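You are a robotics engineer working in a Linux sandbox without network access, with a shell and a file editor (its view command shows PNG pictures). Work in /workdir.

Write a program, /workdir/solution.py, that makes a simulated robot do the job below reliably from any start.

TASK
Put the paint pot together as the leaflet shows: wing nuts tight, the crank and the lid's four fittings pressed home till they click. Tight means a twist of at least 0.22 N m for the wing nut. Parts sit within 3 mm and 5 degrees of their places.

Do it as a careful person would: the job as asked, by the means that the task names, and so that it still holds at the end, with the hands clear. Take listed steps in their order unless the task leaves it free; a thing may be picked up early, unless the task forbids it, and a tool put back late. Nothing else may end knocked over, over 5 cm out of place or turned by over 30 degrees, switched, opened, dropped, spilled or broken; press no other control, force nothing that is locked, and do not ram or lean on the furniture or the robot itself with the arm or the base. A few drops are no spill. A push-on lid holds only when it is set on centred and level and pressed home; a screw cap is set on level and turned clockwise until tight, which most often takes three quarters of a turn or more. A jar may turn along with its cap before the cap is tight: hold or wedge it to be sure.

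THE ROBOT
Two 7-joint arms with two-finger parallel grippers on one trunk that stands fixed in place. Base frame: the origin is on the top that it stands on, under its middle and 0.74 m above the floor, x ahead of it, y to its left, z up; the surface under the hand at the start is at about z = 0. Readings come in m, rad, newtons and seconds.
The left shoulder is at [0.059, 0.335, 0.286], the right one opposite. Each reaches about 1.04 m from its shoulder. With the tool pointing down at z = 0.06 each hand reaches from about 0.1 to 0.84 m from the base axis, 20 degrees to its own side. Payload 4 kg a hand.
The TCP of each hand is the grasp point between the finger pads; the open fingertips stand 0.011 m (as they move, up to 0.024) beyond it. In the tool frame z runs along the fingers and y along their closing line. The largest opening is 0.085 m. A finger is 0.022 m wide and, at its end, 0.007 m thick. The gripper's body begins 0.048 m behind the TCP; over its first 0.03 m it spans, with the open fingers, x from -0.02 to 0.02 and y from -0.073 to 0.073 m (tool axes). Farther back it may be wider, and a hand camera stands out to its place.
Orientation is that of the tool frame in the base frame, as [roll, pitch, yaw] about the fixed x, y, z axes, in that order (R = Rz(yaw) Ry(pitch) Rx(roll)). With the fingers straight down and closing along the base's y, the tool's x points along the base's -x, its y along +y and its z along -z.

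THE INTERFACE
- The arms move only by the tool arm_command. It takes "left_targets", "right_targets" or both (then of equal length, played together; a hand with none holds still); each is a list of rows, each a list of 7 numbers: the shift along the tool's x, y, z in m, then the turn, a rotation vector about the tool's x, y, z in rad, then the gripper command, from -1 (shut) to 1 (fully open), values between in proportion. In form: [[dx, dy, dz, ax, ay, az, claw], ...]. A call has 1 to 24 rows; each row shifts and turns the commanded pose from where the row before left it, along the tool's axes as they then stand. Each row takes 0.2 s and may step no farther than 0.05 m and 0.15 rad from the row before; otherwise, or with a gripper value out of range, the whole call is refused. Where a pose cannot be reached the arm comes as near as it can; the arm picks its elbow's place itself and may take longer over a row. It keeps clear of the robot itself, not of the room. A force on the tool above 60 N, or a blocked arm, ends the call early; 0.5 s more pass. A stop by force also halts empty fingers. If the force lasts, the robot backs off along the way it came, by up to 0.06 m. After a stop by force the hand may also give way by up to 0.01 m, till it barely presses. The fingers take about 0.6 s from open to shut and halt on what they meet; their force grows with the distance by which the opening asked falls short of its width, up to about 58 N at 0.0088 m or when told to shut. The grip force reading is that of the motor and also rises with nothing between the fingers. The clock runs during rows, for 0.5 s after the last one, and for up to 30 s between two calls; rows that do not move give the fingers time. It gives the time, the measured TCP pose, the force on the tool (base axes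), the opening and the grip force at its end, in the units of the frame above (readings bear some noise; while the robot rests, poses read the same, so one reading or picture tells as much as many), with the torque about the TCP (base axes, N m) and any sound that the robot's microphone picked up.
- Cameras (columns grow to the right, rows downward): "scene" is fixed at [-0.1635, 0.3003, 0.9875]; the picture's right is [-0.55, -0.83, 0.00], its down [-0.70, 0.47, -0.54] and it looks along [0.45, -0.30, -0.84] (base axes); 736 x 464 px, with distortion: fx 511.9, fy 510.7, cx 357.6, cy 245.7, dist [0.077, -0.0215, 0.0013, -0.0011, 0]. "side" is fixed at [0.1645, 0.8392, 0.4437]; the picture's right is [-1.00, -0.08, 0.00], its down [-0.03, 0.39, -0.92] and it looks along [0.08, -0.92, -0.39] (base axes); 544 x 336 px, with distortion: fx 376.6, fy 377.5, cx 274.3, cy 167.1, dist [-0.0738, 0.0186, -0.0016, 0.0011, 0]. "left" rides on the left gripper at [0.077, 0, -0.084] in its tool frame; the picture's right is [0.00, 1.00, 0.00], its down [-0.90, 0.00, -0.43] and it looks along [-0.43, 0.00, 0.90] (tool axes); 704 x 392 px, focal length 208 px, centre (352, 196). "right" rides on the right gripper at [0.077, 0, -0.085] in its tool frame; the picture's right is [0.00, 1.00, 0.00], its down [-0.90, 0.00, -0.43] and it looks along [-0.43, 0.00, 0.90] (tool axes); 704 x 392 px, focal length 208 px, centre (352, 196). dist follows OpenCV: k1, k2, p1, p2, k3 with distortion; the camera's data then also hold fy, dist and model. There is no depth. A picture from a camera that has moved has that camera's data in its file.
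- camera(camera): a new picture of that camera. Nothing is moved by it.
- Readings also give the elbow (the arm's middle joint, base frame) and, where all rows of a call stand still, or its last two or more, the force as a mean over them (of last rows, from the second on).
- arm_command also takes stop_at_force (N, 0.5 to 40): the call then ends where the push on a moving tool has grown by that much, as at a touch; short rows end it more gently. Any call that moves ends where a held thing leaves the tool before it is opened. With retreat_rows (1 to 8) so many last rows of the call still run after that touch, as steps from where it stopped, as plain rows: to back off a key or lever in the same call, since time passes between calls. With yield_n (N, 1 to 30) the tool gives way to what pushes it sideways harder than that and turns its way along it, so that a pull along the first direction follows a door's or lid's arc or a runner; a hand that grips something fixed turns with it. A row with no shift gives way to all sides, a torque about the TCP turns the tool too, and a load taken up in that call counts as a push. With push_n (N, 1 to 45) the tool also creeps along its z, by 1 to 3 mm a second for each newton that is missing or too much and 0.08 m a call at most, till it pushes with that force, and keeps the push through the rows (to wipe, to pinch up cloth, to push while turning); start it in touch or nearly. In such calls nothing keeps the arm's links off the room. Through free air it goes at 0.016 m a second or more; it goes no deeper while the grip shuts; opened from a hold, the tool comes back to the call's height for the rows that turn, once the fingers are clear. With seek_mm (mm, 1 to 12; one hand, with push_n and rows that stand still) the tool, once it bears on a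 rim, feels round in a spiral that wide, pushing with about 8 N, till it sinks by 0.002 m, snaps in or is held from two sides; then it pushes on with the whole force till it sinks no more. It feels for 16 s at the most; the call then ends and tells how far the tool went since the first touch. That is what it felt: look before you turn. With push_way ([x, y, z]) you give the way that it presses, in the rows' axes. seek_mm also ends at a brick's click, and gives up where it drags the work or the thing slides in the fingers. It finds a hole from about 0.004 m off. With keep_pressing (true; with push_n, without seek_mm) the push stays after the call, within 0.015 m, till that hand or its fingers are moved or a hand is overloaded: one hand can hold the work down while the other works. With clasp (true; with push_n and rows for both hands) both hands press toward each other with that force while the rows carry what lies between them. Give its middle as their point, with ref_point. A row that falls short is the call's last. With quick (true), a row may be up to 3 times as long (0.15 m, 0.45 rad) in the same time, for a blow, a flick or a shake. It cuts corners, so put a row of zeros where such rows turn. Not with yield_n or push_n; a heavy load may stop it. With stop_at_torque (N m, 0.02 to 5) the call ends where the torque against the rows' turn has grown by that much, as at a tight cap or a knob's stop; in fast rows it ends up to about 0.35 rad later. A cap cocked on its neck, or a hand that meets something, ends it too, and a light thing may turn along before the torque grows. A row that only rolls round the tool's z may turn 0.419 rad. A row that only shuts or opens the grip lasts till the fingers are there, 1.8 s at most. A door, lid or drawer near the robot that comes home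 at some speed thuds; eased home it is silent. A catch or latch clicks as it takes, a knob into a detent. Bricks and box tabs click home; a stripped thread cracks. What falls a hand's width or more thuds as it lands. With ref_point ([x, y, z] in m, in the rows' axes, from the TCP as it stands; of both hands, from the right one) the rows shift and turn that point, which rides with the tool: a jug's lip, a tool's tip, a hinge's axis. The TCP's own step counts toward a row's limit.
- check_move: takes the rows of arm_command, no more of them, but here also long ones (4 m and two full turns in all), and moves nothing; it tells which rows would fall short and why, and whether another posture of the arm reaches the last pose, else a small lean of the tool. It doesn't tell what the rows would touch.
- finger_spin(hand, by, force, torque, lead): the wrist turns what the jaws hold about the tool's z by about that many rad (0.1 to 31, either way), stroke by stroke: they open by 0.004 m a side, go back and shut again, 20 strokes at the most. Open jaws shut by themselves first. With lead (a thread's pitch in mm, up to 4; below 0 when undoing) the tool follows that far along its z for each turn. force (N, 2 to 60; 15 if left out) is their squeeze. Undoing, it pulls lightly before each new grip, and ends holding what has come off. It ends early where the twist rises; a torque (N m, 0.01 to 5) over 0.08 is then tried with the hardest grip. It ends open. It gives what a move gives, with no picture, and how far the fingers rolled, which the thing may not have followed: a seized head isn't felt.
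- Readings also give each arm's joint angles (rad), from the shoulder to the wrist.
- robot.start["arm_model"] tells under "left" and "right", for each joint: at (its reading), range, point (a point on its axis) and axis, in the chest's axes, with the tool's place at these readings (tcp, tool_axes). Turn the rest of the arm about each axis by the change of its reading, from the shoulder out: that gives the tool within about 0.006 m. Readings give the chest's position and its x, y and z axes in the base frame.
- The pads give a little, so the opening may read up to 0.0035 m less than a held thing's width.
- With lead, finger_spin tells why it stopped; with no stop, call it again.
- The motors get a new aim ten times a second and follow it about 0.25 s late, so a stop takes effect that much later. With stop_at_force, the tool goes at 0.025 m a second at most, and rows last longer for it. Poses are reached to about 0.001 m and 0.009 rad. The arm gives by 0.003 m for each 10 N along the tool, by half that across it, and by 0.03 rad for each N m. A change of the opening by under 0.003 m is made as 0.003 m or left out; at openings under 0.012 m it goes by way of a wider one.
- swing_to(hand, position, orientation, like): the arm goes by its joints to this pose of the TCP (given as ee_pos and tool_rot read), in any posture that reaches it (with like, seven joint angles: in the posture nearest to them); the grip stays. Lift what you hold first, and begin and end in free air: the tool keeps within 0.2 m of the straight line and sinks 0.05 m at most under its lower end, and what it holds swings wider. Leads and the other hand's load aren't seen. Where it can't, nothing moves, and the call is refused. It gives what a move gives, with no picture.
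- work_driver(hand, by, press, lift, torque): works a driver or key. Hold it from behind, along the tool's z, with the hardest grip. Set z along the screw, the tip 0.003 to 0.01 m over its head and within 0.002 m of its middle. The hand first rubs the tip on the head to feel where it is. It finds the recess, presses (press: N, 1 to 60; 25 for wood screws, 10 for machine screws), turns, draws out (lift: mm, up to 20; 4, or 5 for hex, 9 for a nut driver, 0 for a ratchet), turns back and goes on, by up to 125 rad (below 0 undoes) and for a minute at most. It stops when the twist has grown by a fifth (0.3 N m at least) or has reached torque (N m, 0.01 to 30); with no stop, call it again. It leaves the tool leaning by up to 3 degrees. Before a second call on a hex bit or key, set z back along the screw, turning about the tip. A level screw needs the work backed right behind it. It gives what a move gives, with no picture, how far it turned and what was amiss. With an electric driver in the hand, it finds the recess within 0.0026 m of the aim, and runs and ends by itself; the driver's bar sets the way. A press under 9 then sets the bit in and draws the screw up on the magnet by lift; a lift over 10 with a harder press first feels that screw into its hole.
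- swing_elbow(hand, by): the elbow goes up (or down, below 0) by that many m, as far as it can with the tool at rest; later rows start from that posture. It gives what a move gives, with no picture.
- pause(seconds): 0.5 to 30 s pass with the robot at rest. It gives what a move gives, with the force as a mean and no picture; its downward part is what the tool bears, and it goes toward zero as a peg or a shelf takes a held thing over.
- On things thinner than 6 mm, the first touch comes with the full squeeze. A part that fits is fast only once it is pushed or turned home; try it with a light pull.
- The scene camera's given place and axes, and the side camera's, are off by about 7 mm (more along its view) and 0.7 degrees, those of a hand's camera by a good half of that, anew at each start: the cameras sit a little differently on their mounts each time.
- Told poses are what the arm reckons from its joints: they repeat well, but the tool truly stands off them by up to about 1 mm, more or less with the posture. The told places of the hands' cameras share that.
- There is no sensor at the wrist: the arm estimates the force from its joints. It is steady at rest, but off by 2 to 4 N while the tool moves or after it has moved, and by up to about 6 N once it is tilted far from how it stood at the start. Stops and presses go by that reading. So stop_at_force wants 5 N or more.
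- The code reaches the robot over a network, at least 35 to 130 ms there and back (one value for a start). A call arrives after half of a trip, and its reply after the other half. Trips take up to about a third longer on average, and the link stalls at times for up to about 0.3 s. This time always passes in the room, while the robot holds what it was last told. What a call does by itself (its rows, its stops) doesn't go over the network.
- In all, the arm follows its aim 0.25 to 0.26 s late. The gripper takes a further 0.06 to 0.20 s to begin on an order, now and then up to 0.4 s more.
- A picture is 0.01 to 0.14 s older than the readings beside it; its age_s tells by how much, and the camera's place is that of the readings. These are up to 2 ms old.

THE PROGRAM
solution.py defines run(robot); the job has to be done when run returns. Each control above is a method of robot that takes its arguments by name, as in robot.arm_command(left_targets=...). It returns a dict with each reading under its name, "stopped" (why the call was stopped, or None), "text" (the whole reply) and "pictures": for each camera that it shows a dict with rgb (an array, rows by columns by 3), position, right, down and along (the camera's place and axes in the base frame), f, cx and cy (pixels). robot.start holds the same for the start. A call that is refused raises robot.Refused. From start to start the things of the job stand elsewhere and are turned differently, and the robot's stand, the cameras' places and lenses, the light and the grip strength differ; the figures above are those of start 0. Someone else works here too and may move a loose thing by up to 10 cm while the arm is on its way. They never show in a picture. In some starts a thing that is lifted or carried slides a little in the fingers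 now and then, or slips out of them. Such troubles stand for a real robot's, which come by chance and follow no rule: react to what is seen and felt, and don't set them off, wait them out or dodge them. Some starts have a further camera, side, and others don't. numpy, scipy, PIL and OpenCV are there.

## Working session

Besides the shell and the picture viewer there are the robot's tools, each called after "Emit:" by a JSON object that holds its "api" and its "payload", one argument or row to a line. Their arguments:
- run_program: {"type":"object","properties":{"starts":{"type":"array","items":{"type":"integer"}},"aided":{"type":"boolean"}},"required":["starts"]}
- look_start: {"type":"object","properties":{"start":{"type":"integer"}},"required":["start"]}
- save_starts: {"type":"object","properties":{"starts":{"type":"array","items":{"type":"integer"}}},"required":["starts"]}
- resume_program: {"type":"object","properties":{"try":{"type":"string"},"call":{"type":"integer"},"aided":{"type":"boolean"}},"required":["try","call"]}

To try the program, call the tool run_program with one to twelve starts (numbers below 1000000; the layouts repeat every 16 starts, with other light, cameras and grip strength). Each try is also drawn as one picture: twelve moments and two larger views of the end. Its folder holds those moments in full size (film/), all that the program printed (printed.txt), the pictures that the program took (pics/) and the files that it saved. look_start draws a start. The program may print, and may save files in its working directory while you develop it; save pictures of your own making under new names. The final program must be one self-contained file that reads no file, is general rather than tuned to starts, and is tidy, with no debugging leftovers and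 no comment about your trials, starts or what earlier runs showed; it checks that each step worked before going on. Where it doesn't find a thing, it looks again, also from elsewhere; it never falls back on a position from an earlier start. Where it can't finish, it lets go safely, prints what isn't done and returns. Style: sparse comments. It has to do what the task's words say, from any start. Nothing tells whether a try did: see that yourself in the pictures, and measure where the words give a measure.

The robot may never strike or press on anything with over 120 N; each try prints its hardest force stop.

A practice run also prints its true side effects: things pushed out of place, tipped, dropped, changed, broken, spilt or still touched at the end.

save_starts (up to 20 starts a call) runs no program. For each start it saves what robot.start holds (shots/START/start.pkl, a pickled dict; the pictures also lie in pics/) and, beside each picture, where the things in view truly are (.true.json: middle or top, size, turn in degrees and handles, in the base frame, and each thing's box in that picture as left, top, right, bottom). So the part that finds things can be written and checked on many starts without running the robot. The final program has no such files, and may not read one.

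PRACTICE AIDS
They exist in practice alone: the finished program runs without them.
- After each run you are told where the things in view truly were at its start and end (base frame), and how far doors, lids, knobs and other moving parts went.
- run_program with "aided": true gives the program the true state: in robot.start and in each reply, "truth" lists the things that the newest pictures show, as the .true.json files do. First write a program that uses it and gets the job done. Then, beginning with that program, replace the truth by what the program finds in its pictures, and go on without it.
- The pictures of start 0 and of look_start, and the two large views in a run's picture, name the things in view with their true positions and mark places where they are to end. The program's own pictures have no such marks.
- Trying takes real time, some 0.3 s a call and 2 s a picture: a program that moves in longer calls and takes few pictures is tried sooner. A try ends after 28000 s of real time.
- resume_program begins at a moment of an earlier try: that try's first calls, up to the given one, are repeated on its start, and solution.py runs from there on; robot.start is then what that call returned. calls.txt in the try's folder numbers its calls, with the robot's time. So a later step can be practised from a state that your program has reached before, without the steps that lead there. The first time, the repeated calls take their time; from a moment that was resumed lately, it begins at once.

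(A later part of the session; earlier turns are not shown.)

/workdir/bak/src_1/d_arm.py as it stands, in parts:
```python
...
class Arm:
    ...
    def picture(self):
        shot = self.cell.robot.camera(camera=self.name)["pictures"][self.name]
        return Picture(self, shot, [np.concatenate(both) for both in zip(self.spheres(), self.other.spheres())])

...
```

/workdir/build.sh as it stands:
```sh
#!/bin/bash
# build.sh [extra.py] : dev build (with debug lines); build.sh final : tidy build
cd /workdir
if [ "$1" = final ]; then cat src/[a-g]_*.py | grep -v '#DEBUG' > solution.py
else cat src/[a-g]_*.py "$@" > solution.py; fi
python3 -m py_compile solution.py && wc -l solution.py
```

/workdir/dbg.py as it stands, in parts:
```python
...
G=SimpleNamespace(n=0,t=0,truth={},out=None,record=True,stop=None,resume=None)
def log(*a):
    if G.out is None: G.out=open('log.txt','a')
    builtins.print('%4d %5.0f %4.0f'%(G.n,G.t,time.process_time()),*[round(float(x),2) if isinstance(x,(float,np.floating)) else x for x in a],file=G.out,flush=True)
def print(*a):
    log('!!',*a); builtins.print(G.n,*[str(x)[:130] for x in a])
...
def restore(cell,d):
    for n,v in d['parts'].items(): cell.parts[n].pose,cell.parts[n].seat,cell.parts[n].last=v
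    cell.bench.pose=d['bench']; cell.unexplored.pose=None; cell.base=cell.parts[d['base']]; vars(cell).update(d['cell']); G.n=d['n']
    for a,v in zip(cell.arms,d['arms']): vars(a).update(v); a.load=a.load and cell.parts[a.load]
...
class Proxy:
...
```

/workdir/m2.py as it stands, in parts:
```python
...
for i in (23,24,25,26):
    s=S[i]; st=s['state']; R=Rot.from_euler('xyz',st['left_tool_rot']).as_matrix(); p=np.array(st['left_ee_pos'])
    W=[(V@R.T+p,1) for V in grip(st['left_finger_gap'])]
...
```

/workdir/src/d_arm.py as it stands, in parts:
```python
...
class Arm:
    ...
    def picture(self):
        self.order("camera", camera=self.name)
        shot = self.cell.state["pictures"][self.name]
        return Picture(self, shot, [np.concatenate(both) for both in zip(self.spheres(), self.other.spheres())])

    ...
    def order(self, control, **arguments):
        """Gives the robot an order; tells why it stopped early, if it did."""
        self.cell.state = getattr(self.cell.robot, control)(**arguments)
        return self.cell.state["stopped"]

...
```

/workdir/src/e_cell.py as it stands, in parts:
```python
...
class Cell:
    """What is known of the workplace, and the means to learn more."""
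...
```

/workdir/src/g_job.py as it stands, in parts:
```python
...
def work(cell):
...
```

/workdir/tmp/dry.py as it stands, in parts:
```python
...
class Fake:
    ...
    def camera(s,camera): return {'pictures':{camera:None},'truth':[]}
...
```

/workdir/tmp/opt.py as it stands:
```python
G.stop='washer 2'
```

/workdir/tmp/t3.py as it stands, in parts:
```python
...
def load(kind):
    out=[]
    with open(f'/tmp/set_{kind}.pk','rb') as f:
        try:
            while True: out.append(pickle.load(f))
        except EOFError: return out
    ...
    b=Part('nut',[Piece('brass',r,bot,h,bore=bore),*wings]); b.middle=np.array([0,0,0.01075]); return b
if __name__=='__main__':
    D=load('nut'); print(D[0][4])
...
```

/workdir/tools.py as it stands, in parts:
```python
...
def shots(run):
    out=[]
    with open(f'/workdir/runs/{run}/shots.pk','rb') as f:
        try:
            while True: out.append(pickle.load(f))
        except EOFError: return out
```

```bash
cd /workdir && cat src/f_handle.py src/g_job.py
```

```text
# ---------------------------------------------------------------- picking and placing

class Place:
    """Where a part belongs on the pot, or on the lid once that is on. Lengths in mm.

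    Entry is the height over the seat at which it meets its guide; early, how far it may drop.
    """

    def __init__(self, name, point, entry, early=0, hover=None, turn=None):
        self.name, self.local = name, shift(np.array(point) * MM)
        self.entry, self.early, self.hover = entry * MM, early * MM, (hover or entry + 30) * MM
        self.turn = turn

    def target(self, cell):
        turns = np.zeros(1) if self.name == "lid" else circle(24)
        costs = 0.0 if self.turn is None else 0.4 * np.abs(wrap(turns - self.turn * DEG))
        return SimpleNamespace(seats=cell.base.pose @ self.local @ spin(Z, turns), costs=costs,
                               hover=self.hover, early=self.early)

    def holds(self, cell):
        """Whether the part's pose as last measured is this place."""
        part = cell.parts[self.name]
        pose = inv(cell.base.pose @ self.local) @ part.pose
        aside, high = norm(apply(pose, part.middle[None] * UP)[0, :2]), pose[2, 3]
        log("holds", self.name, "aside %.1f high %.1f lean %.1f" % (aside / MM, high / MM, lean(pose) / DEG))  #DEBUG
        if part.kind == "nut":
            return aside < 0.003 and -0.009 < high < 0.004 and lean(pose) < 0.25
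        if part.kind in SMALL_KINDS[1:]:
            return aside < 0.003 and abs(high) < 0.005 and lean(pose) < 0.2
        return (aside < 0.0028 and abs(high) < 0.0028 and lean(pose) * part.reach < 0.003
                and (part.round or abs(heading(pose)) < 0.05))


def close_on(arm, part, move):
    """Takes the open fingers from above a part to their place round it, and shuts them."""
    _, near, grasp = part.pose @ inv(move.planned_for) @ move.path
    arm.settle(near)
    short = between(grasp, near, 11)[1]
    for _ in range(2):
        if arm.line(short, stop_at_force=8) is None:
            break
    if norm(arm.tool[:3, 3] - short[:3, 3]) > 0.003:
        arm.line(near)
        raise Setback(f"the fingers met something on their way to the {part.name}")
    arm.settle(short)
    if move.touch and arm.line(rise(-0.005) @ grasp, 0.002, stop_at_force=6):
        growth = (fingertip(move.width) - fingertip(arm.gap)) * -grasp[2, 2]
        log("touch dz %.1f" % ((arm.tool[2, 3] + growth - grasp[2, 3]) / MM))  #DEBUG
        grasp = rise(np.clip(arm.tool[2, 3] + growth + 0.0003 - grasp[2, 3], -0.0015, 0.0015)) @ grasp
    arm.line(grasp, 0.005)
    arm.open_to(0)
    log("gripped", part.name, "gap %.1f of %.1f" % (arm.gap / MM, move.width / MM))  #DEBUG
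    if not max(move.width - 0.006, 0.002) < arm.gap < move.width + 0.004:
        arm.open_to(move.opening)
        arm.line(near)
        raise Setback(f"the fingers missed the {part.name}")


def pick(cell, part, move):
    arm, move.planned_for = move.arm, part.pose
    log("pick", part.name, arm.name, "cost %.1f" % move.cost, "tilts", np.degrees([tilt(move.path[0]), tilt(move.place.path[0])]).round(), "open %.0f" % (move.opening / MM), "touch", move.touch)  #DEBUG
    arm.travel(move.pick)
    arm.open_to(move.opening)
    picture = arm.picture()
    fit({part: slack(1, 0.3, 0.3, 2)}, [picture], cell.known(), (3, 2, 1))
    match, share = agreement(part, [picture], cell.known())
    report(cell, part, "hover", match, share)  #DEBUG
    if share > 0.3 and match < 0.45:
        raise Setback(f"the {part.name} isn't where it was")
    if share < 0.5:
        part.pose = move.planned_for
    close_on(arm, part, move)
    arm.load, arm.grip, arm.width = part, inv(move.grasp), arm.gap
    part.pose = None
    arm.settle(shift(move.path[0, :3, 3] - move.path[2, :3, 3]) @ arm.tool)
    return arm


def lower(arm, pose, enough):
    """Lowers the held part till it bears; tells how far above the pose it stays."""
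    goal = pose @ inv(arm.grip)
    for force in (7, 11):
        stopped = arm.line(rise(-0.003) @ goal, 0.005, stop_at_force=force)
        arm.check_load()
        above = arm.tool[2, 3] - goal[2, 3]
        log("lowered", arm.load.name, "above %.1f" % (above / MM), arm.reading("force"), bool(stopped))  #DEBUG
        if above < enough:
            break
    return above


def let_go(arm, height):
    part = arm.load
    arm.line(rise(0.001) @ arm.tool)
    part.pose = arm.tool @ arm.grip
    arm.load = None
    arm.open_to(arm.width + 0.007)
    if arm.line(rise(0.015) @ arm.tool, stop_at_force=10):
        arm.open_to(arm.width + 0.012)
    arm.line(rise(height) @ arm.tool)


def resting_places(cell, part):
    """For each way that a part can lie, poses of it on a clear spot of the board."""
    grid = np.stack(np.meshgrid(np.arange(-0.08, 0.13, 0.02), np.arange(-0.3, 0.4, 0.02), 0.09), -1).reshape(-1, 3)
    spots = apply(cell.bench.pose, grid)
    room = np.minimum(distances(cell.known([part]), spots, limit=0.078),
                      2 * distances(cell.known([part, cell.stand]), spots - 0.045 * UP, limit=0.033) + 0.012)
    room -= 0.02 * norm(spots - [0.42, 0, 0], axis=1)
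    first = spots[room.argmax()]
    second = spots[(room - (norm(spots - first, axis=1) < 0.25)).argmax()]
    for spot, rest in product((first, second), part.rests):
        footing = apply(rest, part.corners)
        if np.ptp(footing[footing[:, 2] < 0.002], axis=0).max() > 0.012:
            poses = shift([*spot[:2], BOARD_TOP]) @ spin(Z, circle(12)) @ rest
            poses = poses[distances(cell.known([part]), apply(rise(0.003) @ poses, part.skin)).min(1) > 0.002]
            if len(poses):
                yield SimpleNamespace(seats=poses, costs=0.0, hover=0.06, early=0.001)


def plan_detour(cell, part, target):
    """A move that lays the part down so that it can then be taken to the target."""
    lying, fallback = part.pose, None
    for stop in resting_places(cell, part):
        if plan_move(cell, part, stop, np.inf) is None:
            continue
        onward = []
        for part.pose in stop.seats:
            onward.append(getattr(plan_move(cell, part, target, np.inf), "cost", 50.0))
        part.pose, stop.costs = lying, np.array(onward)
        log("detour", np.round(onward, 1))  #DEBUG
        move = plan_move(cell, part, stop, min(onward) + 3)
        if move and move.cost < 50:
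            return move
        fallback = fallback or move
    return fallback


def set_down(arm, place):
    arm.travel(place)
    arm.settle(rise(0.015) @ place.seat @ inv(arm.grip))
    lower(arm, rise(-0.005) @ place.seat, 0.012)
    let_go(arm, 0.05)


def put_aside(cell, arm):
    """Lays the held part on a clear spot."""
    part = arm.load
    for stop in resting_places(cell, part):
        place = release_at(part, inv(arm.grip), arm.width, stop, arm)
        if place:
            return set_down(arm, place)
    held = arm.tool @ arm.grip
    for stop in resting_places(cell, part):
        level = shift(-part.centre(held) * [1, 1, 0]) @ held
        level = rise(-apply(level, part.corners)[:, 2].min()) @ level
        stop.seats, stop.early = shift([*part.centre(stop.seats[0])[:2], BOARD_TOP]) @ spin(Z, circle(12)) @ level, 0.012
        place = release_at(part, inv(arm.grip), arm.width, stop, arm)
        if place:
            return set_down(arm, place)
    raise Setback(f"no place to lay the {part.name} down")


def fetch(cell, part, place):
    """Picks a located part up for its place, or, if no grasp serves, lays it better and returns None."""
    move = plan_move(cell, part, place.target(cell), 2.5)
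    if move:
        return pick(cell, part, move)
    move = plan_detour(cell, part, place.target(cell))
    if move is None:
        raise Setback(f"no grasp reaches the {part.name}")
    set_down(pick(cell, part, move), move.place)
    return None


def measure_load(cell, arm, thorough):
    """Finds from both hands' cameras how the part sits in the fingers, and where the pot is."""
    part, pictures = arm.load, [arm.other.picture(), arm.picture()]
    arm.check_load()
    part.pose = arm.tool @ arm.grip
    try:
        known = cell.known()
        fit({part: slack(2, tip=0.1 / part.reach)}, pictures, known, (3, 2, 1))
        if thorough or agreement(part, pictures, known)[0] < PLAIN + 0.05:
            polish(part, pictures, known, cell.random)
        if not cell.measure_base(pictures):
            raise Setback("the pot isn't where it was")
        fit({part: slack(1, tip=0.05 / part.reach), cell.base: slack(0.7, 0.5, 0.2, 0.3)}, pictures, known, (2, 1, 1))
        cell.follow_base()
        match = agreement(part, pictures, known)[0]
        report(cell, part, "held", match, [np.round(agreement(part, [p], known), 2).tolist() for p in pictures], "slid", (unscrew(inv(arm.tool @ arm.grip) @ part.pose) / np.repeat([MM, DEG], 3)).round(1))  #DEBUG
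        if match < 0.42:
            raise Setback(f"the {part.name} isn't seen well in the fingers")
        arm.grip = inv(arm.tool) @ part.pose
    finally:
        part.pose = None


def approach(cell, arm, place):
    """Carries the held part over its place, with the other hand watching; returns its seat on the base."""
    part = arm.load
    for _ in range(3):
        release = release_at(part, inv(arm.grip), arm.width, place.target(cell), arm)
        if release is None:
            break
        arm.travel(release)
        arm.settle(release.path[0])
        seat = inv(cell.base.pose) @ release.seat
        sweep = [arm.as_body(arm.joints, arm.tool) for _ in range(2)]
        sweep[0].pose, sweep[1].pose = rise(-place.hover / 2), rise(-place.hover)
        points = apply(rise(place.entry + 0.005) @ release.seat, np.outer([-0.005, 0.005, part.middle[2]], UP))
        cell.glance(points, 0.16 + part.reach, [arm.picture()], [arm.other], 60, avoid=sweep)
        measure_load(cell, arm, thorough=True)
        path = rise([place.hover, place.entry, place.early]) @ cell.base.pose @ seat @ inv(arm.grip)
        change = unscrew(inv(arm.tool) @ path[0])
        if norm(change[3:]) < 0.2 and hand_room(arm.obstacles(now=True), path, arm.gap).min() > -0.002:
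            return seat
    put_aside(cell, arm)
    raise Setback(f"the {part.name} sat badly in the fingers")


def aim(cell, arm, pose_on_base):
    """Brings the held part to a pose by sight."""
    for _ in range(4):
        arm.settle(cell.base.pose @ pose_on_base @ inv(arm.grip), 0.015)
        measure_load(cell, arm, thorough=False)
        miss = unscrew(inv(arm.tool @ arm.grip) @ cell.base.pose @ pose_on_base)
        if norm(miss[:2]) < 0.0006 and norm(miss[3:5]) < 0.03:
            break
    arm.settle(cell.base.pose @ pose_on_base @ inv(arm.grip), 0.015)


def feel_in(arm):
    """Lets the held part feel for its hole."""
    way = (-arm.tool[2, :3]).tolist()
    arm.rows([np.zeros(6)] * 10, push_n=8, seek_mm=3, push_way=way)
    log("seek", arm.cell.state["stopped"], arm.cell.state["text"][:300])  #DEBUG
    arm.check_load()


def deliver(cell, arm, place):
    """Sets the held part in its place."""
    part, seat = arm.load, approach(cell, arm, place)
    arm.settle(rise(place.hover) @ cell.base.pose @ seat @ inv(arm.grip))
    enough = place.early + (0.0045 if part.kind in SMALL_KINDS[1:] else 0.003)
    for attempt in range(4):
        entry = seat
        if part.kind == "lid":
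            entry = shift(apply(cell.parts["stirrer"].seat, 0.154 * UP[None])[0] * [1, 1, 0]) @ seat
        aim(cell, arm, rise(place.entry + 0.005) @ entry)
        above = lower(arm, cell.base.pose @ rise(place.entry - 0.007) @ entry, 0.002) if entry is not seat else 0.0
        if above < 0.002:
            if entry is not seat:
                aim(cell, arm, rise(0.031) @ seat)
            above = lower(arm, cell.base.pose @ seat, enough)
        else:
            above += place.entry
        if above >= enough and attempt:
            feel_in(arm)
            held = arm.tool @ arm.grip
            above = lower(arm, rise((cell.base.pose @ seat)[2, 3] - held[2, 3]) @ held, enough)
        if above < enough:
            let_go(arm, max(0.04, place.entry if part.kind == "gasket" else 0))
            part.pose = cell.base.pose @ seat
            return
        arm.line(rise(place.entry + 0.005 - above) @ arm.tool, stop_at_force=15)
    put_aside(cell, arm)
    raise Setback(f"the {part.name} wouldn't go in")


def sits_well(cell, place):
    """Checks with both cameras, as they stand, that a part is in its place."""
    part, pictures = cell.parts[place.name], [arm.picture() for arm in cell.arms]
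    seat = inv(cell.base.pose) @ part.pose
    cell.measure_base(pictures)
    part.pose = cell.base.pose @ seat
    fit({part: slack(1.5, tip=0.04 / part.reach, turn=8)}, pictures, cell.known(), (4, 2, 1, 1))
    match = agreement(part, pictures, cell.known())[0]
    report(cell, part, "sits", match)  #DEBUG
    return match > PLAIN - 0.05 and place.holds(cell)


def install(cell, place):
    """Gets a part into its place, whatever goes wrong on the way."""
    part = cell.parts[place.name]
    for attempt in range(10):
        checkpoint(cell, f"{place.name} {attempt}")  #DEBUG
        try:
            arm = next((arm for arm in cell.arms if arm.load), None)
            if arm is None:
                cell.locate(part)
                if place.holds(cell):
                    return
                arm = fetch(cell, part, place)
            if arm:
                deliver(cell, arm, place)
                if sits_well(cell, place):
                    return
        except Setback as setback:
            print(f"{place.name}: {setback}")
            recover(cell)
    raise Setback(f"the {place.name} isn't in its place")


def recover(cell):
    """Takes stock after a setback."""
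    for arm in cell.arms:
        try:
            if arm.load:
                arm.check_load()
            if arm.load and arm.troubles >= 2:
                put_aside(cell, arm)
        except Setback as setback:
            print(setback)
        arm.troubles = arm.troubles + 1 if arm.load else 0
    try:
        if not any(arm.load for arm in cell.arms) and cell.doubt:
            cell.locate_base()
            cell.doubt = False
    except Setback as setback:
        print(setback)


# ---------------------------------------------------------------- the job

TIGHT = 0.33
PITCH = 1.25


def stand_over(cell, part, tools, gap):
    """Brings a hand to the start of the easiest of some tool paths, each of which begins above the part."""
    postures = []
    for arm in cell.arms:
        room = hand_room(arm.obstacles([part]), tools, gap, 0.01).min(1)
        free = np.flatnonzero(room > 0.001)
        posture = arm.posture(tools[free], 60 * (0.01 - room[free]), haste=0.3) if len(free) else None
        postures += [posture] if posture else []
    if not postures:
        raise Setback(f"no hand reaches the {part.name}")
    posture = min(postures, key=lambda posture: posture.cost)
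    posture.arm.travel(posture)
    posture.arm.open_to(gap)
    posture.arm.settle(posture.path[0])
    return posture


def take_wings(cell, nut):
    """Sets open fingers round a nut's wings, with room to turn half a turn clockwise."""
    grasp = rise(0.0115 + fingertip(0.037)) @ spin(Z, np.pi / 2) @ DOWN
    for _ in range(3):
        starts = nut.pose @ spin(Z, [0, np.pi]) @ grasp
        paths = np.array([[rise(0.05) @ start, *start @ spin(Z, np.linspace(0, np.pi + 0.3, 8))] for start in starts])
        posture = stand_over(cell, nut, paths, 0.047)
        arm, planned = posture.arm, nut.pose
        pictures = [arm.picture()]
        cell.measure_base(pictures)
        nut.pose = best_turn(nut, nut.pose, np.arange(-90, 90, 4) * DEG, pictures, cell.known())
        fit({nut: slack(0.3, 0.5, 0.1, 5)}, pictures, cell.known(), (2, 1, 1))
        match = agreement(nut, pictures, cell.known())[0]
        report(cell, nut, "wings", match)  #DEBUG
        turn = heading(inv(planned) @ nut.pose)
        nut.seat = shift(nut.seat[:3, 3]) @ spin(Z, heading(inv(cell.base.pose) @ nut.pose))
        cell.follow_base()
        if match > 0.4 and abs(turn) < 0.3:
            goal = nut.pose @ inv(planned) @ posture.path[1]
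            arm.settle(rise(0.015) @ goal)
            arm.line(goal, stop_at_force=8)
            if norm(arm.tool[:3, 3] - goal[:3, 3]) < 0.003:
                arm.settle(goal)
                return arm
            arm.line(rise(0.05) @ goal)
    raise Setback(f"the fingers didn't get round {nut.name}")


def leave_nut(cell, arm, nut, sunk):
    turn = heading(inv(cell.base.pose) @ arm.tool) + np.pi / 2
    nut.seat = shift(nut.seat[:3, 3] - sunk * UP) @ spin(Z, turn)
    cell.follow_base()
    arm.open_to(0.047)
    arm.line(rise(0.05) @ arm.tool)


def run_down(cell, nut, strokes):
    """Turns a nut down its stud by half turns."""
    arm = take_wings(cell, nut)
    home, still, roll = arm.tool, np.zeros((1, 6)), np.tile([0, 0, 0, 0, 0, np.pi / 8], (8, 1))
    for stroke in range(1, strokes + 1):
        arm.open_to(0.032)
        if arm.gap < 0.034:
            leave_nut(cell, arm, nut, (stroke - 1) * PITCH / 2 * MM)
            raise Setback(f"the fingers missed the wings of {nut.name}")
        stopped = arm.rows(np.vstack([roll, still]), stop_at_torque=0.4)
        log("stroke", stroke, "gap", arm.gap, arm.reading("torque"), arm.reading("force"), stopped and stopped[:60])  #DEBUG
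        if stopped or stroke == strokes:
            return leave_nut(cell, arm, nut, stroke * PITCH / 2 * MM)
        arm.open_to(0.045)
        arm.rows(-roll)
        arm.settle(rise(-stroke * PITCH / 2 * MM) @ home)


def tighten(cell, nut):
    """Turns a nut till it is tight; tells how far it still went."""
    arm, rolled = take_wings(cell, nut), 0.0
    for _ in range(1):
        height = arm.tool[2, 3]
        arm.order("finger_spin", hand=arm.name, by=2 * np.pi, force=20, torque=TIGHT, lead=PITCH)
        log("spin", nut.name, cell.state["stopped"], cell.state["text"][:400])  #DEBUG
    leave_nut(cell, arm, nut, height - arm.tool[2, 3])
    return rolled


def press_home(cell, part):
    """Presses a fitting down with the shut fingertips till it clicks."""
    top = {"crank": 0.019}.get(part.kind, 2 * part.middle[2])
    for attempt in range(3):
        tips = shift(apply(part.pose, top * UP[None])[0] + fingertip(0) * UP) @ spin(Z, circle(12)) @ DOWN
        paths = rise([0.045, 0.02, -0.002]) @ tips[:, None]
        paths = paths[hand_room([part], paths[:, 1], 0) > 0.004]
        posture = stand_over(cell, part, paths, 0)
        arm, goal = posture.arm, posture.path[2]
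        arm.settle(rise(0.008) @ goal)
        arm.line(rise(-0.004) @ goal, 0.003, stop_at_force=7)
        clicked, depth, rest = "snap" in cell.state["text"], 0.0, None
        log("press touch", part.name, "above %.1f" % ((arm.tool[2, 3] - goal[2, 3] - 0.002) / MM), arm.reading("force"))  #DEBUG
        while not clicked and depth < 0.022 and arm.reading("force")[2] < 47:
            stopped = arm.rows([[0, 0, 0.002, 0, 0, 0]])
            clicked, depth = "snap" in cell.state["text"], depth + 0.002
            if stopped:
                break
        log("pressed", part.name, clicked, depth, "above %.1f" % ((arm.tool[2, 3] - goal[2, 3] - 0.002) / MM), arm.reading("force"))  #DEBUG
        arm.rows([[0, 0, -depth / 2 - 0.01, 0, 0, 0]] * 2)
        arm.line(posture.path[0])
        if clicked:
            return
    raise Setback(f"the {part.name} didn't click")


def persist(cell, action, *arguments):
    for attempt in range(3):
        checkpoint(cell, f"{action.__name__} {arguments[0].name} {attempt}")  #DEBUG
        try:
            return action(cell, *arguments)
        except Setback as setback:
            print(setback)
            recover(cell)
            if attempt == 2:
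                raise


def put_in(cell, place):
    part = cell.parts[place.name]
    install(cell, place)
    cell.fix(part)
    if part.kind == "lid":
        cell.rebase(part)
    elif part.kind in ("washer", *SMALL_KINDS[1:]):
        height = np.clip(part.seat[2, 3] - place.local[2, 3], -0.002, 0.002)
        part.seat = rise(height) @ place.local @ spin(Z, heading(part.seat))
        cell.follow_base()
    return part


def assemble(cell):
    """The steps of the leaflet, each as what it is and how it is done."""
    def nut(place):
        persist(cell, run_down, put_in(cell, place), 10)

    def nuts():
        for _ in range(2):
            for number in (1, 2, 3):
                persist(cell, tighten, cell.parts[f"nut {number}"])

    def fitting(place):
        persist(cell, press_home, put_in(cell, place))

    def plain(place):
        put_in(cell, place)

    steps = [(plain, Place("liner", (0, 0, 8), 92, early=6)), (plain, Place("stirrer", (0, 0, 12), 93)),
             (plain, Place("gasket", (0, 0, 100), 10, early=6, hover=90)), (plain, Place("lid", (0, 0, 106), 60))]
    steps += [(plain, Place(f"washer {k + 1}", (*stud, 6), 20, early=1)) for k, stud in enumerate(STUDS)]
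    steps += [(nut, Place(f"nut {k + 1}", (*stud, 17), 9)) for k, stud in enumerate(STUDS)]
    steps += [(lambda place: nuts(), SimpleNamespace(name="tightening the wing nuts"))]
    steps += [(fitting, Place("tube", (*PORTS["white"], -74), 90))]
    steps += [(fitting, Place(name, (*PORTS[port], 4), 12))
              for name, port in (("coupler", "blue"), ("valve", "red"), ("gauge", "black"))]
    return steps + [(fitting, Place("crank", (0, 0, 47.5), 12.5, turn=-90))]


def work(cell):
    steps = assemble(cell)
    try:
        if cell.bench.pose is None:
            for arm in cell.arms:
                arm.open_to(0.085)
            cell.explore()
        while cell.done < len(steps):
            action, place = steps[cell.done]
            action(place)
            cell.done += 1
    except Setback as setback:
        print(f"Gave up: {setback}. Not done: {', '.join(place.name for _, place in steps[cell.done:])}.")
    checkpoint(cell, "end")  #DEBUG
    for arm in cell.arms * 2:
        try:
            if arm.load:
                put_aside(cell, arm)
            arm.park()
        except Setback as setback:
            print(setback)


def run(robot):
    work(Cell(robot))
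```

```bash
cd /workdir && ./build.sh dbg.py tmp/opt.py && ls runs | tail -3
```

```text
1938 solution.py
022_start28
022_start30
022_start31
```

Emit:
{"api": "run_program", "payload": {
  "starts": [0,1,2],
  "aided": true
}}

```text
start 0: the program ran to its end; ended at 20 s after 5 calls; force stops 0; side effects: none; picture: runs/023_start0/film.png
truly, at the start (base frame, m): pot liner middle [0.455, -0.345, 0.061], turned -90.0 degrees; paint stirrer middle [0.161, -0.068, 0.077], turned -130.0 degrees; lid gasket middle [0.3, -0.475, 0.025], turned -90.0 degrees; pot lid middle [0.43, 0.085, 0.04], turned -90.0 degrees; nylon washer middle [0.245, 0.005, 0.023], turned -90.0 degrees; nylon washer middle [0.245, 0.06, 0.023], turned -90.0 degrees; nylon washer middle [0.245, 0.115, 0.023], turned -90.0 degrees; wing nut middle [0.292, -0.316, 0.02], turned -177.0 degrees; wing nut middle [0.161, -0.249, 0.008], turned -161.0 degrees; wing nut middle [0.168, 0.13, 0.008], turned -146.0 degrees; pressure gauge middle [0.183, 0.186, 0.02], turned -109.0 degrees; relief valve middle [0.227, 0.278, 0.02], turned 128.0 degrees; air coupler middle [0.365, 0.355, 0.009], turned 57.0 degrees; pickup tube middle [0.455, -0.485, 0.072], turned -90.0 degrees; stirrer crank middle [0.485, 0.308, 0.021], turned 110.0 degrees; paint pot middle [0.37, -0.145, 0.078], turned -90.0 degrees
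truly, at the end (base frame, m): pot liner middle [0.455, -0.345, 0.061], turned -90.0 degrees; paint stirrer middle [0.161, -0.068, 0.077], turned -130.0 degrees; lid gasket middle [0.3, -0.475, 0.025], turned -90.0 degrees; pot lid middle [0.43, 0.085, 0.04], turned -90.0 degrees; nylon washer middle [0.245, 0.005, 0.023], turned -90.0 degrees; nylon washer middle [0.245, 0.06, 0.023], turned -90.0 degrees; nylon washer middle [0.245, 0.115, 0.023], turned -90.0 degrees; wing nut middle [0.292, -0.316, 0.02], turned -177.0 degrees; wing nut middle [0.161, -0.249, 0.008], turned -161.0 degrees; wing nut middle [0.168, 0.13, 0.008], turned -146.0 degrees; pressure gauge middle [0.183, 0.186, 0.02], turned -109.0 degrees; relief valve middle [0.227, 0.278, 0.02], turned 128.0 degrees; air coupler middle [0.365, 0.355, 0.009], turned 57.0 degrees; pickup tube middle [0.455, -0.485, 0.072], turned -90.0 degrees; stirrer crank middle [0.485, 0.308, 0.021], turned 110.0 degrees; paint pot middle [0.37, -0.145, 0.078], turned -90.0 degrees
~~~~~~~~~~~^^
  File "solution.py", line 1244, in explore
    pictures = self.survey()
  File "solution.py", line 1220, in survey
    pictures.append(arm.picture())
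                    ~~~~~~~~~~~^^
  File "solution.py", line 860, in picture
    return Picture(self, shot, [np.concatenate(both) for both in zip(self.spheres(), self.other.spheres())])
                                                                     ~~~~~~~~~~~~^^
  File "solution.py", line 852, in spheres
    elbow, wrist, _ = self.forward(self.joints)
                                   ^^^^^^^^^^^
  File "solution.py", line 789, in joints
    return self.reading("joint angles") * self.signs
           ~~~~~~~~~~~~^^^^^^^^^^^^^^^^
  File "solution.py", line 785, in reading
    return np.array(self.cell.state[f"{self.name}_{what}"])
                    ~~~~~~~~~~~~~~~^^^^^^^^^^^^^^^^^^^^^^^
KeyError: 'left_joint angles'

steps done 0 t 19.9 cpu 1

start 1: the program ran to its end; ended at 20 s after 5 calls; force stops 0; side effects: none; picture: runs/023_start1/film.png
truly, at the start (base frame, m): pot liner middle [0.472, -0.363, 0.061], turned 71.0 degrees; paint stirrer middle [0.495, -0.576, 0.089], turned 143.0 degrees; lid gasket middle [0.3, -0.475, 0.025], turned -90.0 degrees; pot lid middle [0.43, 0.085, 0.04], turned -90.0 degrees; nylon washer middle [0.245, 0.005, 0.023], turned -90.0 degrees; nylon washer middle [0.245, 0.06, 0.023], turned -90.0 degrees; nylon washer middle [0.245, 0.115, 0.023], turned -90.0 degrees; wing nut middle [0.232, -0.181, 0.02], turned -147.0 degrees; wing nut middle [0.231, 0.299, 0.02], turned -67.0 degrees; wing nut middle [0.183, 0.187, 0.008], turned -56.0 degrees; pressure gauge middle [0.423, 0.301, 0.032], turned -148.0 degrees; relief valve middle [0.425, 0.202, 0.02], turned -45.0 degrees; air coupler middle [0.327, 0.29, 0.021], turned 150.0 degrees; pickup tube middle [0.455, -0.485, 0.072], turned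 -90.0 degrees; stirrer crank middle [0.294, 0.239, 0.021], turned 103.0 degrees; paint pot middle [0.37, -0.145, 0.078], turned -90.0 degrees
truly, at the end (base frame, m): pot liner middle [0.472, -0.363, 0.061], turned 71.0 degrees; paint stirrer middle [0.495, -0.576, 0.089], turned 143.0 degrees; lid gasket middle [0.3, -0.475, 0.025], turned -90.0 degrees; pot lid middle [0.43, 0.085, 0.04], turned -90.0 degrees; nylon washer middle [0.245, 0.005, 0.023], turned -90.0 degrees; nylon washer middle [0.245, 0.06, 0.023], turned -90.0 degrees; nylon washer middle [0.245, 0.115, 0.023], turned -90.0 degrees; wing nut middle [0.232, -0.181, 0.02], turned -147.0 degrees; wing nut middle [0.231, 0.299, 0.02], turned -67.0 degrees; wing nut middle [0.183, 0.187, 0.008], turned -56.0 degrees; pressure gauge middle [0.423, 0.301, 0.032], turned -148.0 degrees; relief valve middle [0.425, 0.202, 0.02], turned -45.0 degrees; air coupler middle [0.327, 0.29, 0.021], turned 150.0 degrees; pickup tube middle [0.455, -0.485, 0.072], turned -90.0 degrees; stirrer crank middle [0.294, 0.239, 0.021], turned 103.0 degrees; paint pot middle [0.37, -0.145, 0.078], turned -90.0 degrees
~~~~~~~~~~~^^
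  File "solution.py", line 1244, in explore
    pictures = self.survey()
  File "solution.py", line 1220, in survey
    pictures.append(arm.picture())
                    ~~~~~~~~~~~^^
  File "solution.py", line 860, in picture
    return Picture(self, shot, [np.concatenate(both) for both in zip(self.spheres(), self.other.spheres())])
                                                                     ~~~~~~~~~~~~^^
  File "solution.py", line 852, in spheres
    elbow, wrist, _ = self.forward(self.joints)
                                   ^^^^^^^^^^^
  File "solution.py", line 789, in joints
    return self.reading("joint angles") * self.signs
           ~~~~~~~~~~~~^^^^^^^^^^^^^^^^
  File "solution.py", line 785, in reading
    return np.array(self.cell.state[f"{self.name}_{what}"])
                    ~~~~~~~~~~~~~~~^^^^^^^^^^^^^^^^^^^^^^^
KeyError: 'left_joint angles'

steps done 0 t 19.6 cpu 1

start 2: the program ran to its end; ended at 19 s after 5 calls; force stops 0; side effects: none; picture: runs/023_start2/film.png
truly, at the start (base frame, m): pot liner middle [0.4, -0.223, 0.061], turned -173.0 degrees; paint stirrer middle [0.232, -0.175, 0.089], turned -78.0 degrees; lid gasket middle [0.3, -0.375, 0.025], turned -90.0 degrees; pot lid middle [0.43, 0.185, 0.04], turned -90.0 degrees; nylon washer middle [0.245, 0.105, 0.023], turned -90.0 degrees; nylon washer middle [0.245, 0.16, 0.023], turned -90.0 degrees; nylon washer middle [0.245, 0.215, 0.023], turned -90.0 degrees; wing nut middle [0.17, -0.073, 0.008], turned 102.0 degrees; wing nut middle [0.236, -0.06, 0.02], turned -168.0 degrees; wing nut middle [0.266, 0.258, 0.02], turned -92.0 degrees; pressure gauge middle [0.245, 0.416, 0.032], turned 112.0 degrees; relief valve middle [0.492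, 0.408, 0.02], turned 12.0 degrees; air coupler middle [0.281, 0.083, 0.021], turned 135.0 degrees; pickup tube middle [0.455, -0.385, 0.072], turned -90.0 degrees; stirrer crank middle [0.208, 0.262, 0.019], turned 35.0 degrees; paint pot middle [0.37, -0.045, 0.078], turned -90.0 degrees
truly, at the end (base frame, m): pot liner middle [0.4, -0.223, 0.061], turned -173.0 degrees; paint stirrer middle [0.232, -0.175, 0.089], turned -78.0 degrees; lid gasket middle [0.3, -0.375, 0.025], turned -90.0 degrees; pot lid middle [0.43, 0.185, 0.04], turned -90.0 degrees; nylon washer middle [0.245, 0.105, 0.023], turned -90.0 degrees; nylon washer middle [0.245, 0.16, 0.023], turned -90.0 degrees; nylon washer middle [0.245, 0.215, 0.023], turned -90.0 degrees; wing nut middle [0.17, -0.073, 0.008], turned 102.0 degrees; wing nut middle [0.236, -0.06, 0.02], turned -168.0 degrees; wing nut middle [0.266, 0.258, 0.02], turned -92.0 degrees; pressure gauge middle [0.245, 0.416, 0.032], turned 112.0 degrees; relief valve middle [0.492, 0.408, 0.02], turned 12.0 degrees; air coupler middle [0.281, 0.083, 0.021], turned 135.0 degrees; pickup tube middle [0.455, -0.385, 0.072], turned -90.0 degrees; stirrer crank middle [0.208, 0.262, 0.019], turned 35.0 degrees; paint pot middle [0.37, -0.045, 0.078], turned -90.0 degrees
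~~~~~~~~~~~^^
  File "solution.py", line 1244, in explore
    pictures = self.survey()
  File "solution.py", line 1220, in survey
    pictures.append(arm.picture())
                    ~~~~~~~~~~~^^
  File "solution.py", line 860, in picture
    return Picture(self, shot, [np.concatenate(both) for both in zip(self.spheres(), self.other.spheres())])
                                                                     ~~~~~~~~~~~~^^
  File "solution.py", line 852, in spheres
    elbow, wrist, _ = self.forward(self.joints)
                                   ^^^^^^^^^^^
  File "solution.py", line 789, in joints
    return self.reading("joint angles") * self.signs
           ~~~~~~~~~~~~^^^^^^^^^^^^^^^^
  File "solution.py", line 785, in reading
    return np.array(self.cell.state[f"{self.name}_{what}"])
                    ~~~~~~~~~~~~~~~^^^^^^^^^^^^^^^^^^^^^^^
KeyError: 'left_joint angles'

steps done 0 t 19.0 cpu 1
```

```bash
cd /workdir && python3 - <<'E'
import pickle
f=open('runs/023_start0/replies.pk','rb')
while True:
    try: n,name,k,r=pickle.load(f)
    except EOFError: break
    print(n,name,list(r.keys()) if name in('camera',) else '', r['text'][:300] if name=='camera' else '')
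E
ls runs/023_start0 runs/023_start0/pics; cat runs/023_start0/calls.txt | cut -c1-200
```

```text
0 start  
1 arm_command  
2 arm_command  
3 swing_to  
4 swing_to  
5 camera ['stopped', 'text', 'taken', 'truth', 'pictures'] taken
runs/023_start0:
calls.txt
film
film.png
log.txt
pics
printed.txt
replies.pk
solution.py

runs/023_start0/pics:
000_left.json
000_left.png
000_right.json
000_right.png
000_scene.json
000_scene.png
000_side.json
000_side.png
006_left.json
006_left.png
1 0.8 s arm_command
2 1.6 s arm_command
3 4.6 s swing_to
4 19.9 s swing_to
5 19.9 s camera
```

```bash
cd /workdir && python3 - <<'E'
import re
s=open('src/d_arm.py').read()
s=s.replace('''        self.order("camera", camera=self.name)
        shot = self.cell.state["pictures"][self.name]
''','''        shot = self.cell.robot.camera(camera=self.name)["pictures"][self.name]
''')
open('src/d_arm.py','w').write(s)
E
cat > rp.py <<'E'
"""offline helpers: S=load(); cell=at(S,run,tag) gives a cell whose robot replays the recorded replies"""
import pickle,glob,types,sys,base64,os,numpy as np,cv2
def load(*extra):
    src=''.join(open(f).read() for f in sorted(glob.glob('/workdir/src/[a-g]_*.py'))+['/workdir/dbg.py',*extra])
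    open('/workdir/tmp/sol_off.py','w').write(src)
    S=types.ModuleType('S'); exec(compile(src,'/workdir/tmp/sol_off.py','exec'),S.__dict__); S.G.record=False; S.G.out=sys.stdout
    S.print=lambda *a:S.log('!!',*a)
    return S
def full(run):
    return run if os.path.isdir(run) else sorted(glob.glob('/workdir/runs/'+run))[-1]
def stream(path):
    out=[]
    with open(path,'rb') as f:
        while True:
            try: out.append(pickle.load(f))
            except EOFError: return out
def replies(run): return stream(full(run)+'/replies.pk')
def checks(run): return stream(full(run)+'/checks.pk')
def rgb(run,n,cam,first=0):
    return cv2.imread('%s/pics/%03d_%s.png'%(full(run),n+1-first,cam))[...,::-1].copy()
class End(BaseException): pass
class Replay:
    class Refused(Exception): pass
    def __init__(s,run,n,loose=False):
        s.run,s.R=run,replies(run); s.first=s.R[1][0]-1
        s.R[0]=(s.first,)+s.R[0][1:]
        s.i=n-s.first; s.start=[r for _,name,_,r in s.R[:s.i+1] if isinstance(r,dict) and 'left_ee_pos' in r][-1]
    def __getattr__(s,name):
        def call(**k):
            s.i+=1
            if s.i>=len(s.R): raise End('end of record')
            n,nm,kk,r=s.R[s.i]
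            if nm!=name or set(k)!=set(kk): raise End('diverged at %d: %s %s vs recorded %s %s'%(n,name,list(k),nm,list(kk)))
            if isinstance(r,str): raise s.Refused(r)
            if name=='camera': r=dict(r,pictures={c:dict(p,rgb=rgb(s.run,n,c,s.first if not os.path.exists('%s/pics/%03d_%s.png'%(full(s.run),n+1,c)) else 0)) for c,p in r['pictures'].items()})
            return r
        return call
def at(S,run,tag=None,k=0):
    d=[d for t,d in checks(run) if t.startswith(tag)][k] if tag else None
    S.G.n=0
    cell=S.Cell(S.Proxy(Replay(run,d['n'] if d else 0)))
    if d: S.restore(cell,d)
    return cell
def resume(run,tag,stop=None,k=0):
    d=[d for t,d in checks(run) if t.startswith(tag)][k]
    open('/workdir/tmp/opt.py','w').write('G.stop=%r\nG.resume=%r\n'%(stop,base64.b64encode(pickle.dumps(d)).decode()))
    print('resume',os.path.basename(full(run)),'call',d['n'])
if __name__=='__main__':
    if sys.argv[1]=='resume': resume(*sys.argv[2:]); os.system('./build.sh dbg.py tmp/opt.py')
    else:
        S=load(); cell=at(S,*sys.argv[1:3])
        try: S.work(cell)
        except End as e: print(e)
E
./build.sh dbg.py tmp/opt.py
```

```text
1937 solution.py
```

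Emit:
{"api": "run_program", "payload": {
  "starts": [0],
  "aided": true
}}

```text
start 0: the program ran to its end; ended at 976 s after 573 calls; force stops 0; side effects: pot lid is still touched; picture: runs/024_start0/film.png
truly, at the start (base frame, m): pot liner middle [0.455, -0.345, 0.061], turned -90.0 degrees; paint stirrer middle [0.161, -0.068, 0.077], turned -130.0 degrees; lid gasket middle [0.3, -0.475, 0.025], turned -90.0 degrees; pot lid middle [0.43, 0.085, 0.04], turned -90.0 degrees; nylon washer middle [0.245, 0.005, 0.023], turned -90.0 degrees; nylon washer middle [0.245, 0.06, 0.023], turned -90.0 degrees; nylon washer middle [0.245, 0.115, 0.023], turned -90.0 degrees; wing nut middle [0.292, -0.316, 0.02], turned -177.0 degrees; wing nut middle [0.161, -0.249, 0.008], turned -161.0 degrees; wing nut middle [0.168, 0.13, 0.008], turned -146.0 degrees; pressure gauge middle [0.183, 0.186, 0.02], turned -109.0 degrees; relief valve middle [0.227, 0.278, 0.02], turned 128.0 degrees; air coupler middle [0.365, 0.355, 0.009], turned 57.0 degrees; pickup tube middle [0.455, -0.485, 0.072], turned -90.0 degrees; stirrer crank middle [0.485, 0.308, 0.021], turned 110.0 degrees; paint pot middle [0.37, -0.145, 0.078], turned -90.0 degrees
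truly, at the end (base frame, m): pot liner middle [0.371, -0.146, 0.069], turned -119.0 degrees; paint stirrer middle [0.37, -0.146, 0.102], turned -165.0 degrees; lid gasket middle [0.371, -0.145, 0.115], turned 72.0 degrees; pot lid middle [0.37, -0.143, 0.2], turned 145.0 degrees; nylon washer middle [0.245, 0.005, 0.023], turned -90.0 degrees; nylon washer middle [0.245, 0.06, 0.023], turned -90.0 degrees; nylon washer middle [0.245, 0.115, 0.023], turned -90.0 degrees; wing nut middle [0.29, -0.316, 0.02], turned -177.0 degrees; wing nut middle [0.161, -0.249, 0.008], turned -161.0 degrees; wing nut middle [0.168, 0.13, 0.008], turned -146.0 degrees; pressure gauge middle [0.183, 0.186, 0.02], turned -109.0 degrees; relief valve middle [0.225, 0.276, 0.02], turned -156.0 degrees; air coupler middle [0.365, 0.355, 0.009], turned 57.0 degrees; pickup tube middle [0.455, -0.485, 0.072], turned -90.0 degrees; stirrer crank middle [0.485, 0.308, 0.021], turned 110.0 degrees; paint pot middle [0.37, -0.145, 0.078], turned -90.0 degrees
191 liner: the liner slipped out of the fingers
359 gasket: the gasket slipped out of the fingers
567 lid: no place to lay the lid down
567 lid: no place to lay the lid down
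567 lid: no place to lay the lid down
567 no place to lay the lid down
567 lid: no place to lay the lid down
567 no place to lay the lid down
567 lid: no place to lay the lid down
567 no place to lay the lid down
567 lid: no place to lay the lid down
567 no place to lay the lid down
567 lid: no place to lay the lid down
567 no place to lay the lid down
567 lid: no place to lay the lid down
567 no place to lay the lid down
567 lid: no place to lay the lid down
567 no place to lay the lid down
567 lid: no place to lay the lid down
567 no place to lay the lid down
567 Gave up: the lid isn't in its place. Not done: lid, washer 1, washer 2, washer 3, nut 1, nut 2, nut 3, tightening the wing nuts, t
567 no place to lay the lid down
570 no free way for the right arm
570 no place to lay the lid down
573 no free way for the right arm
steps done 3 t 976.2 cpu 2293
```

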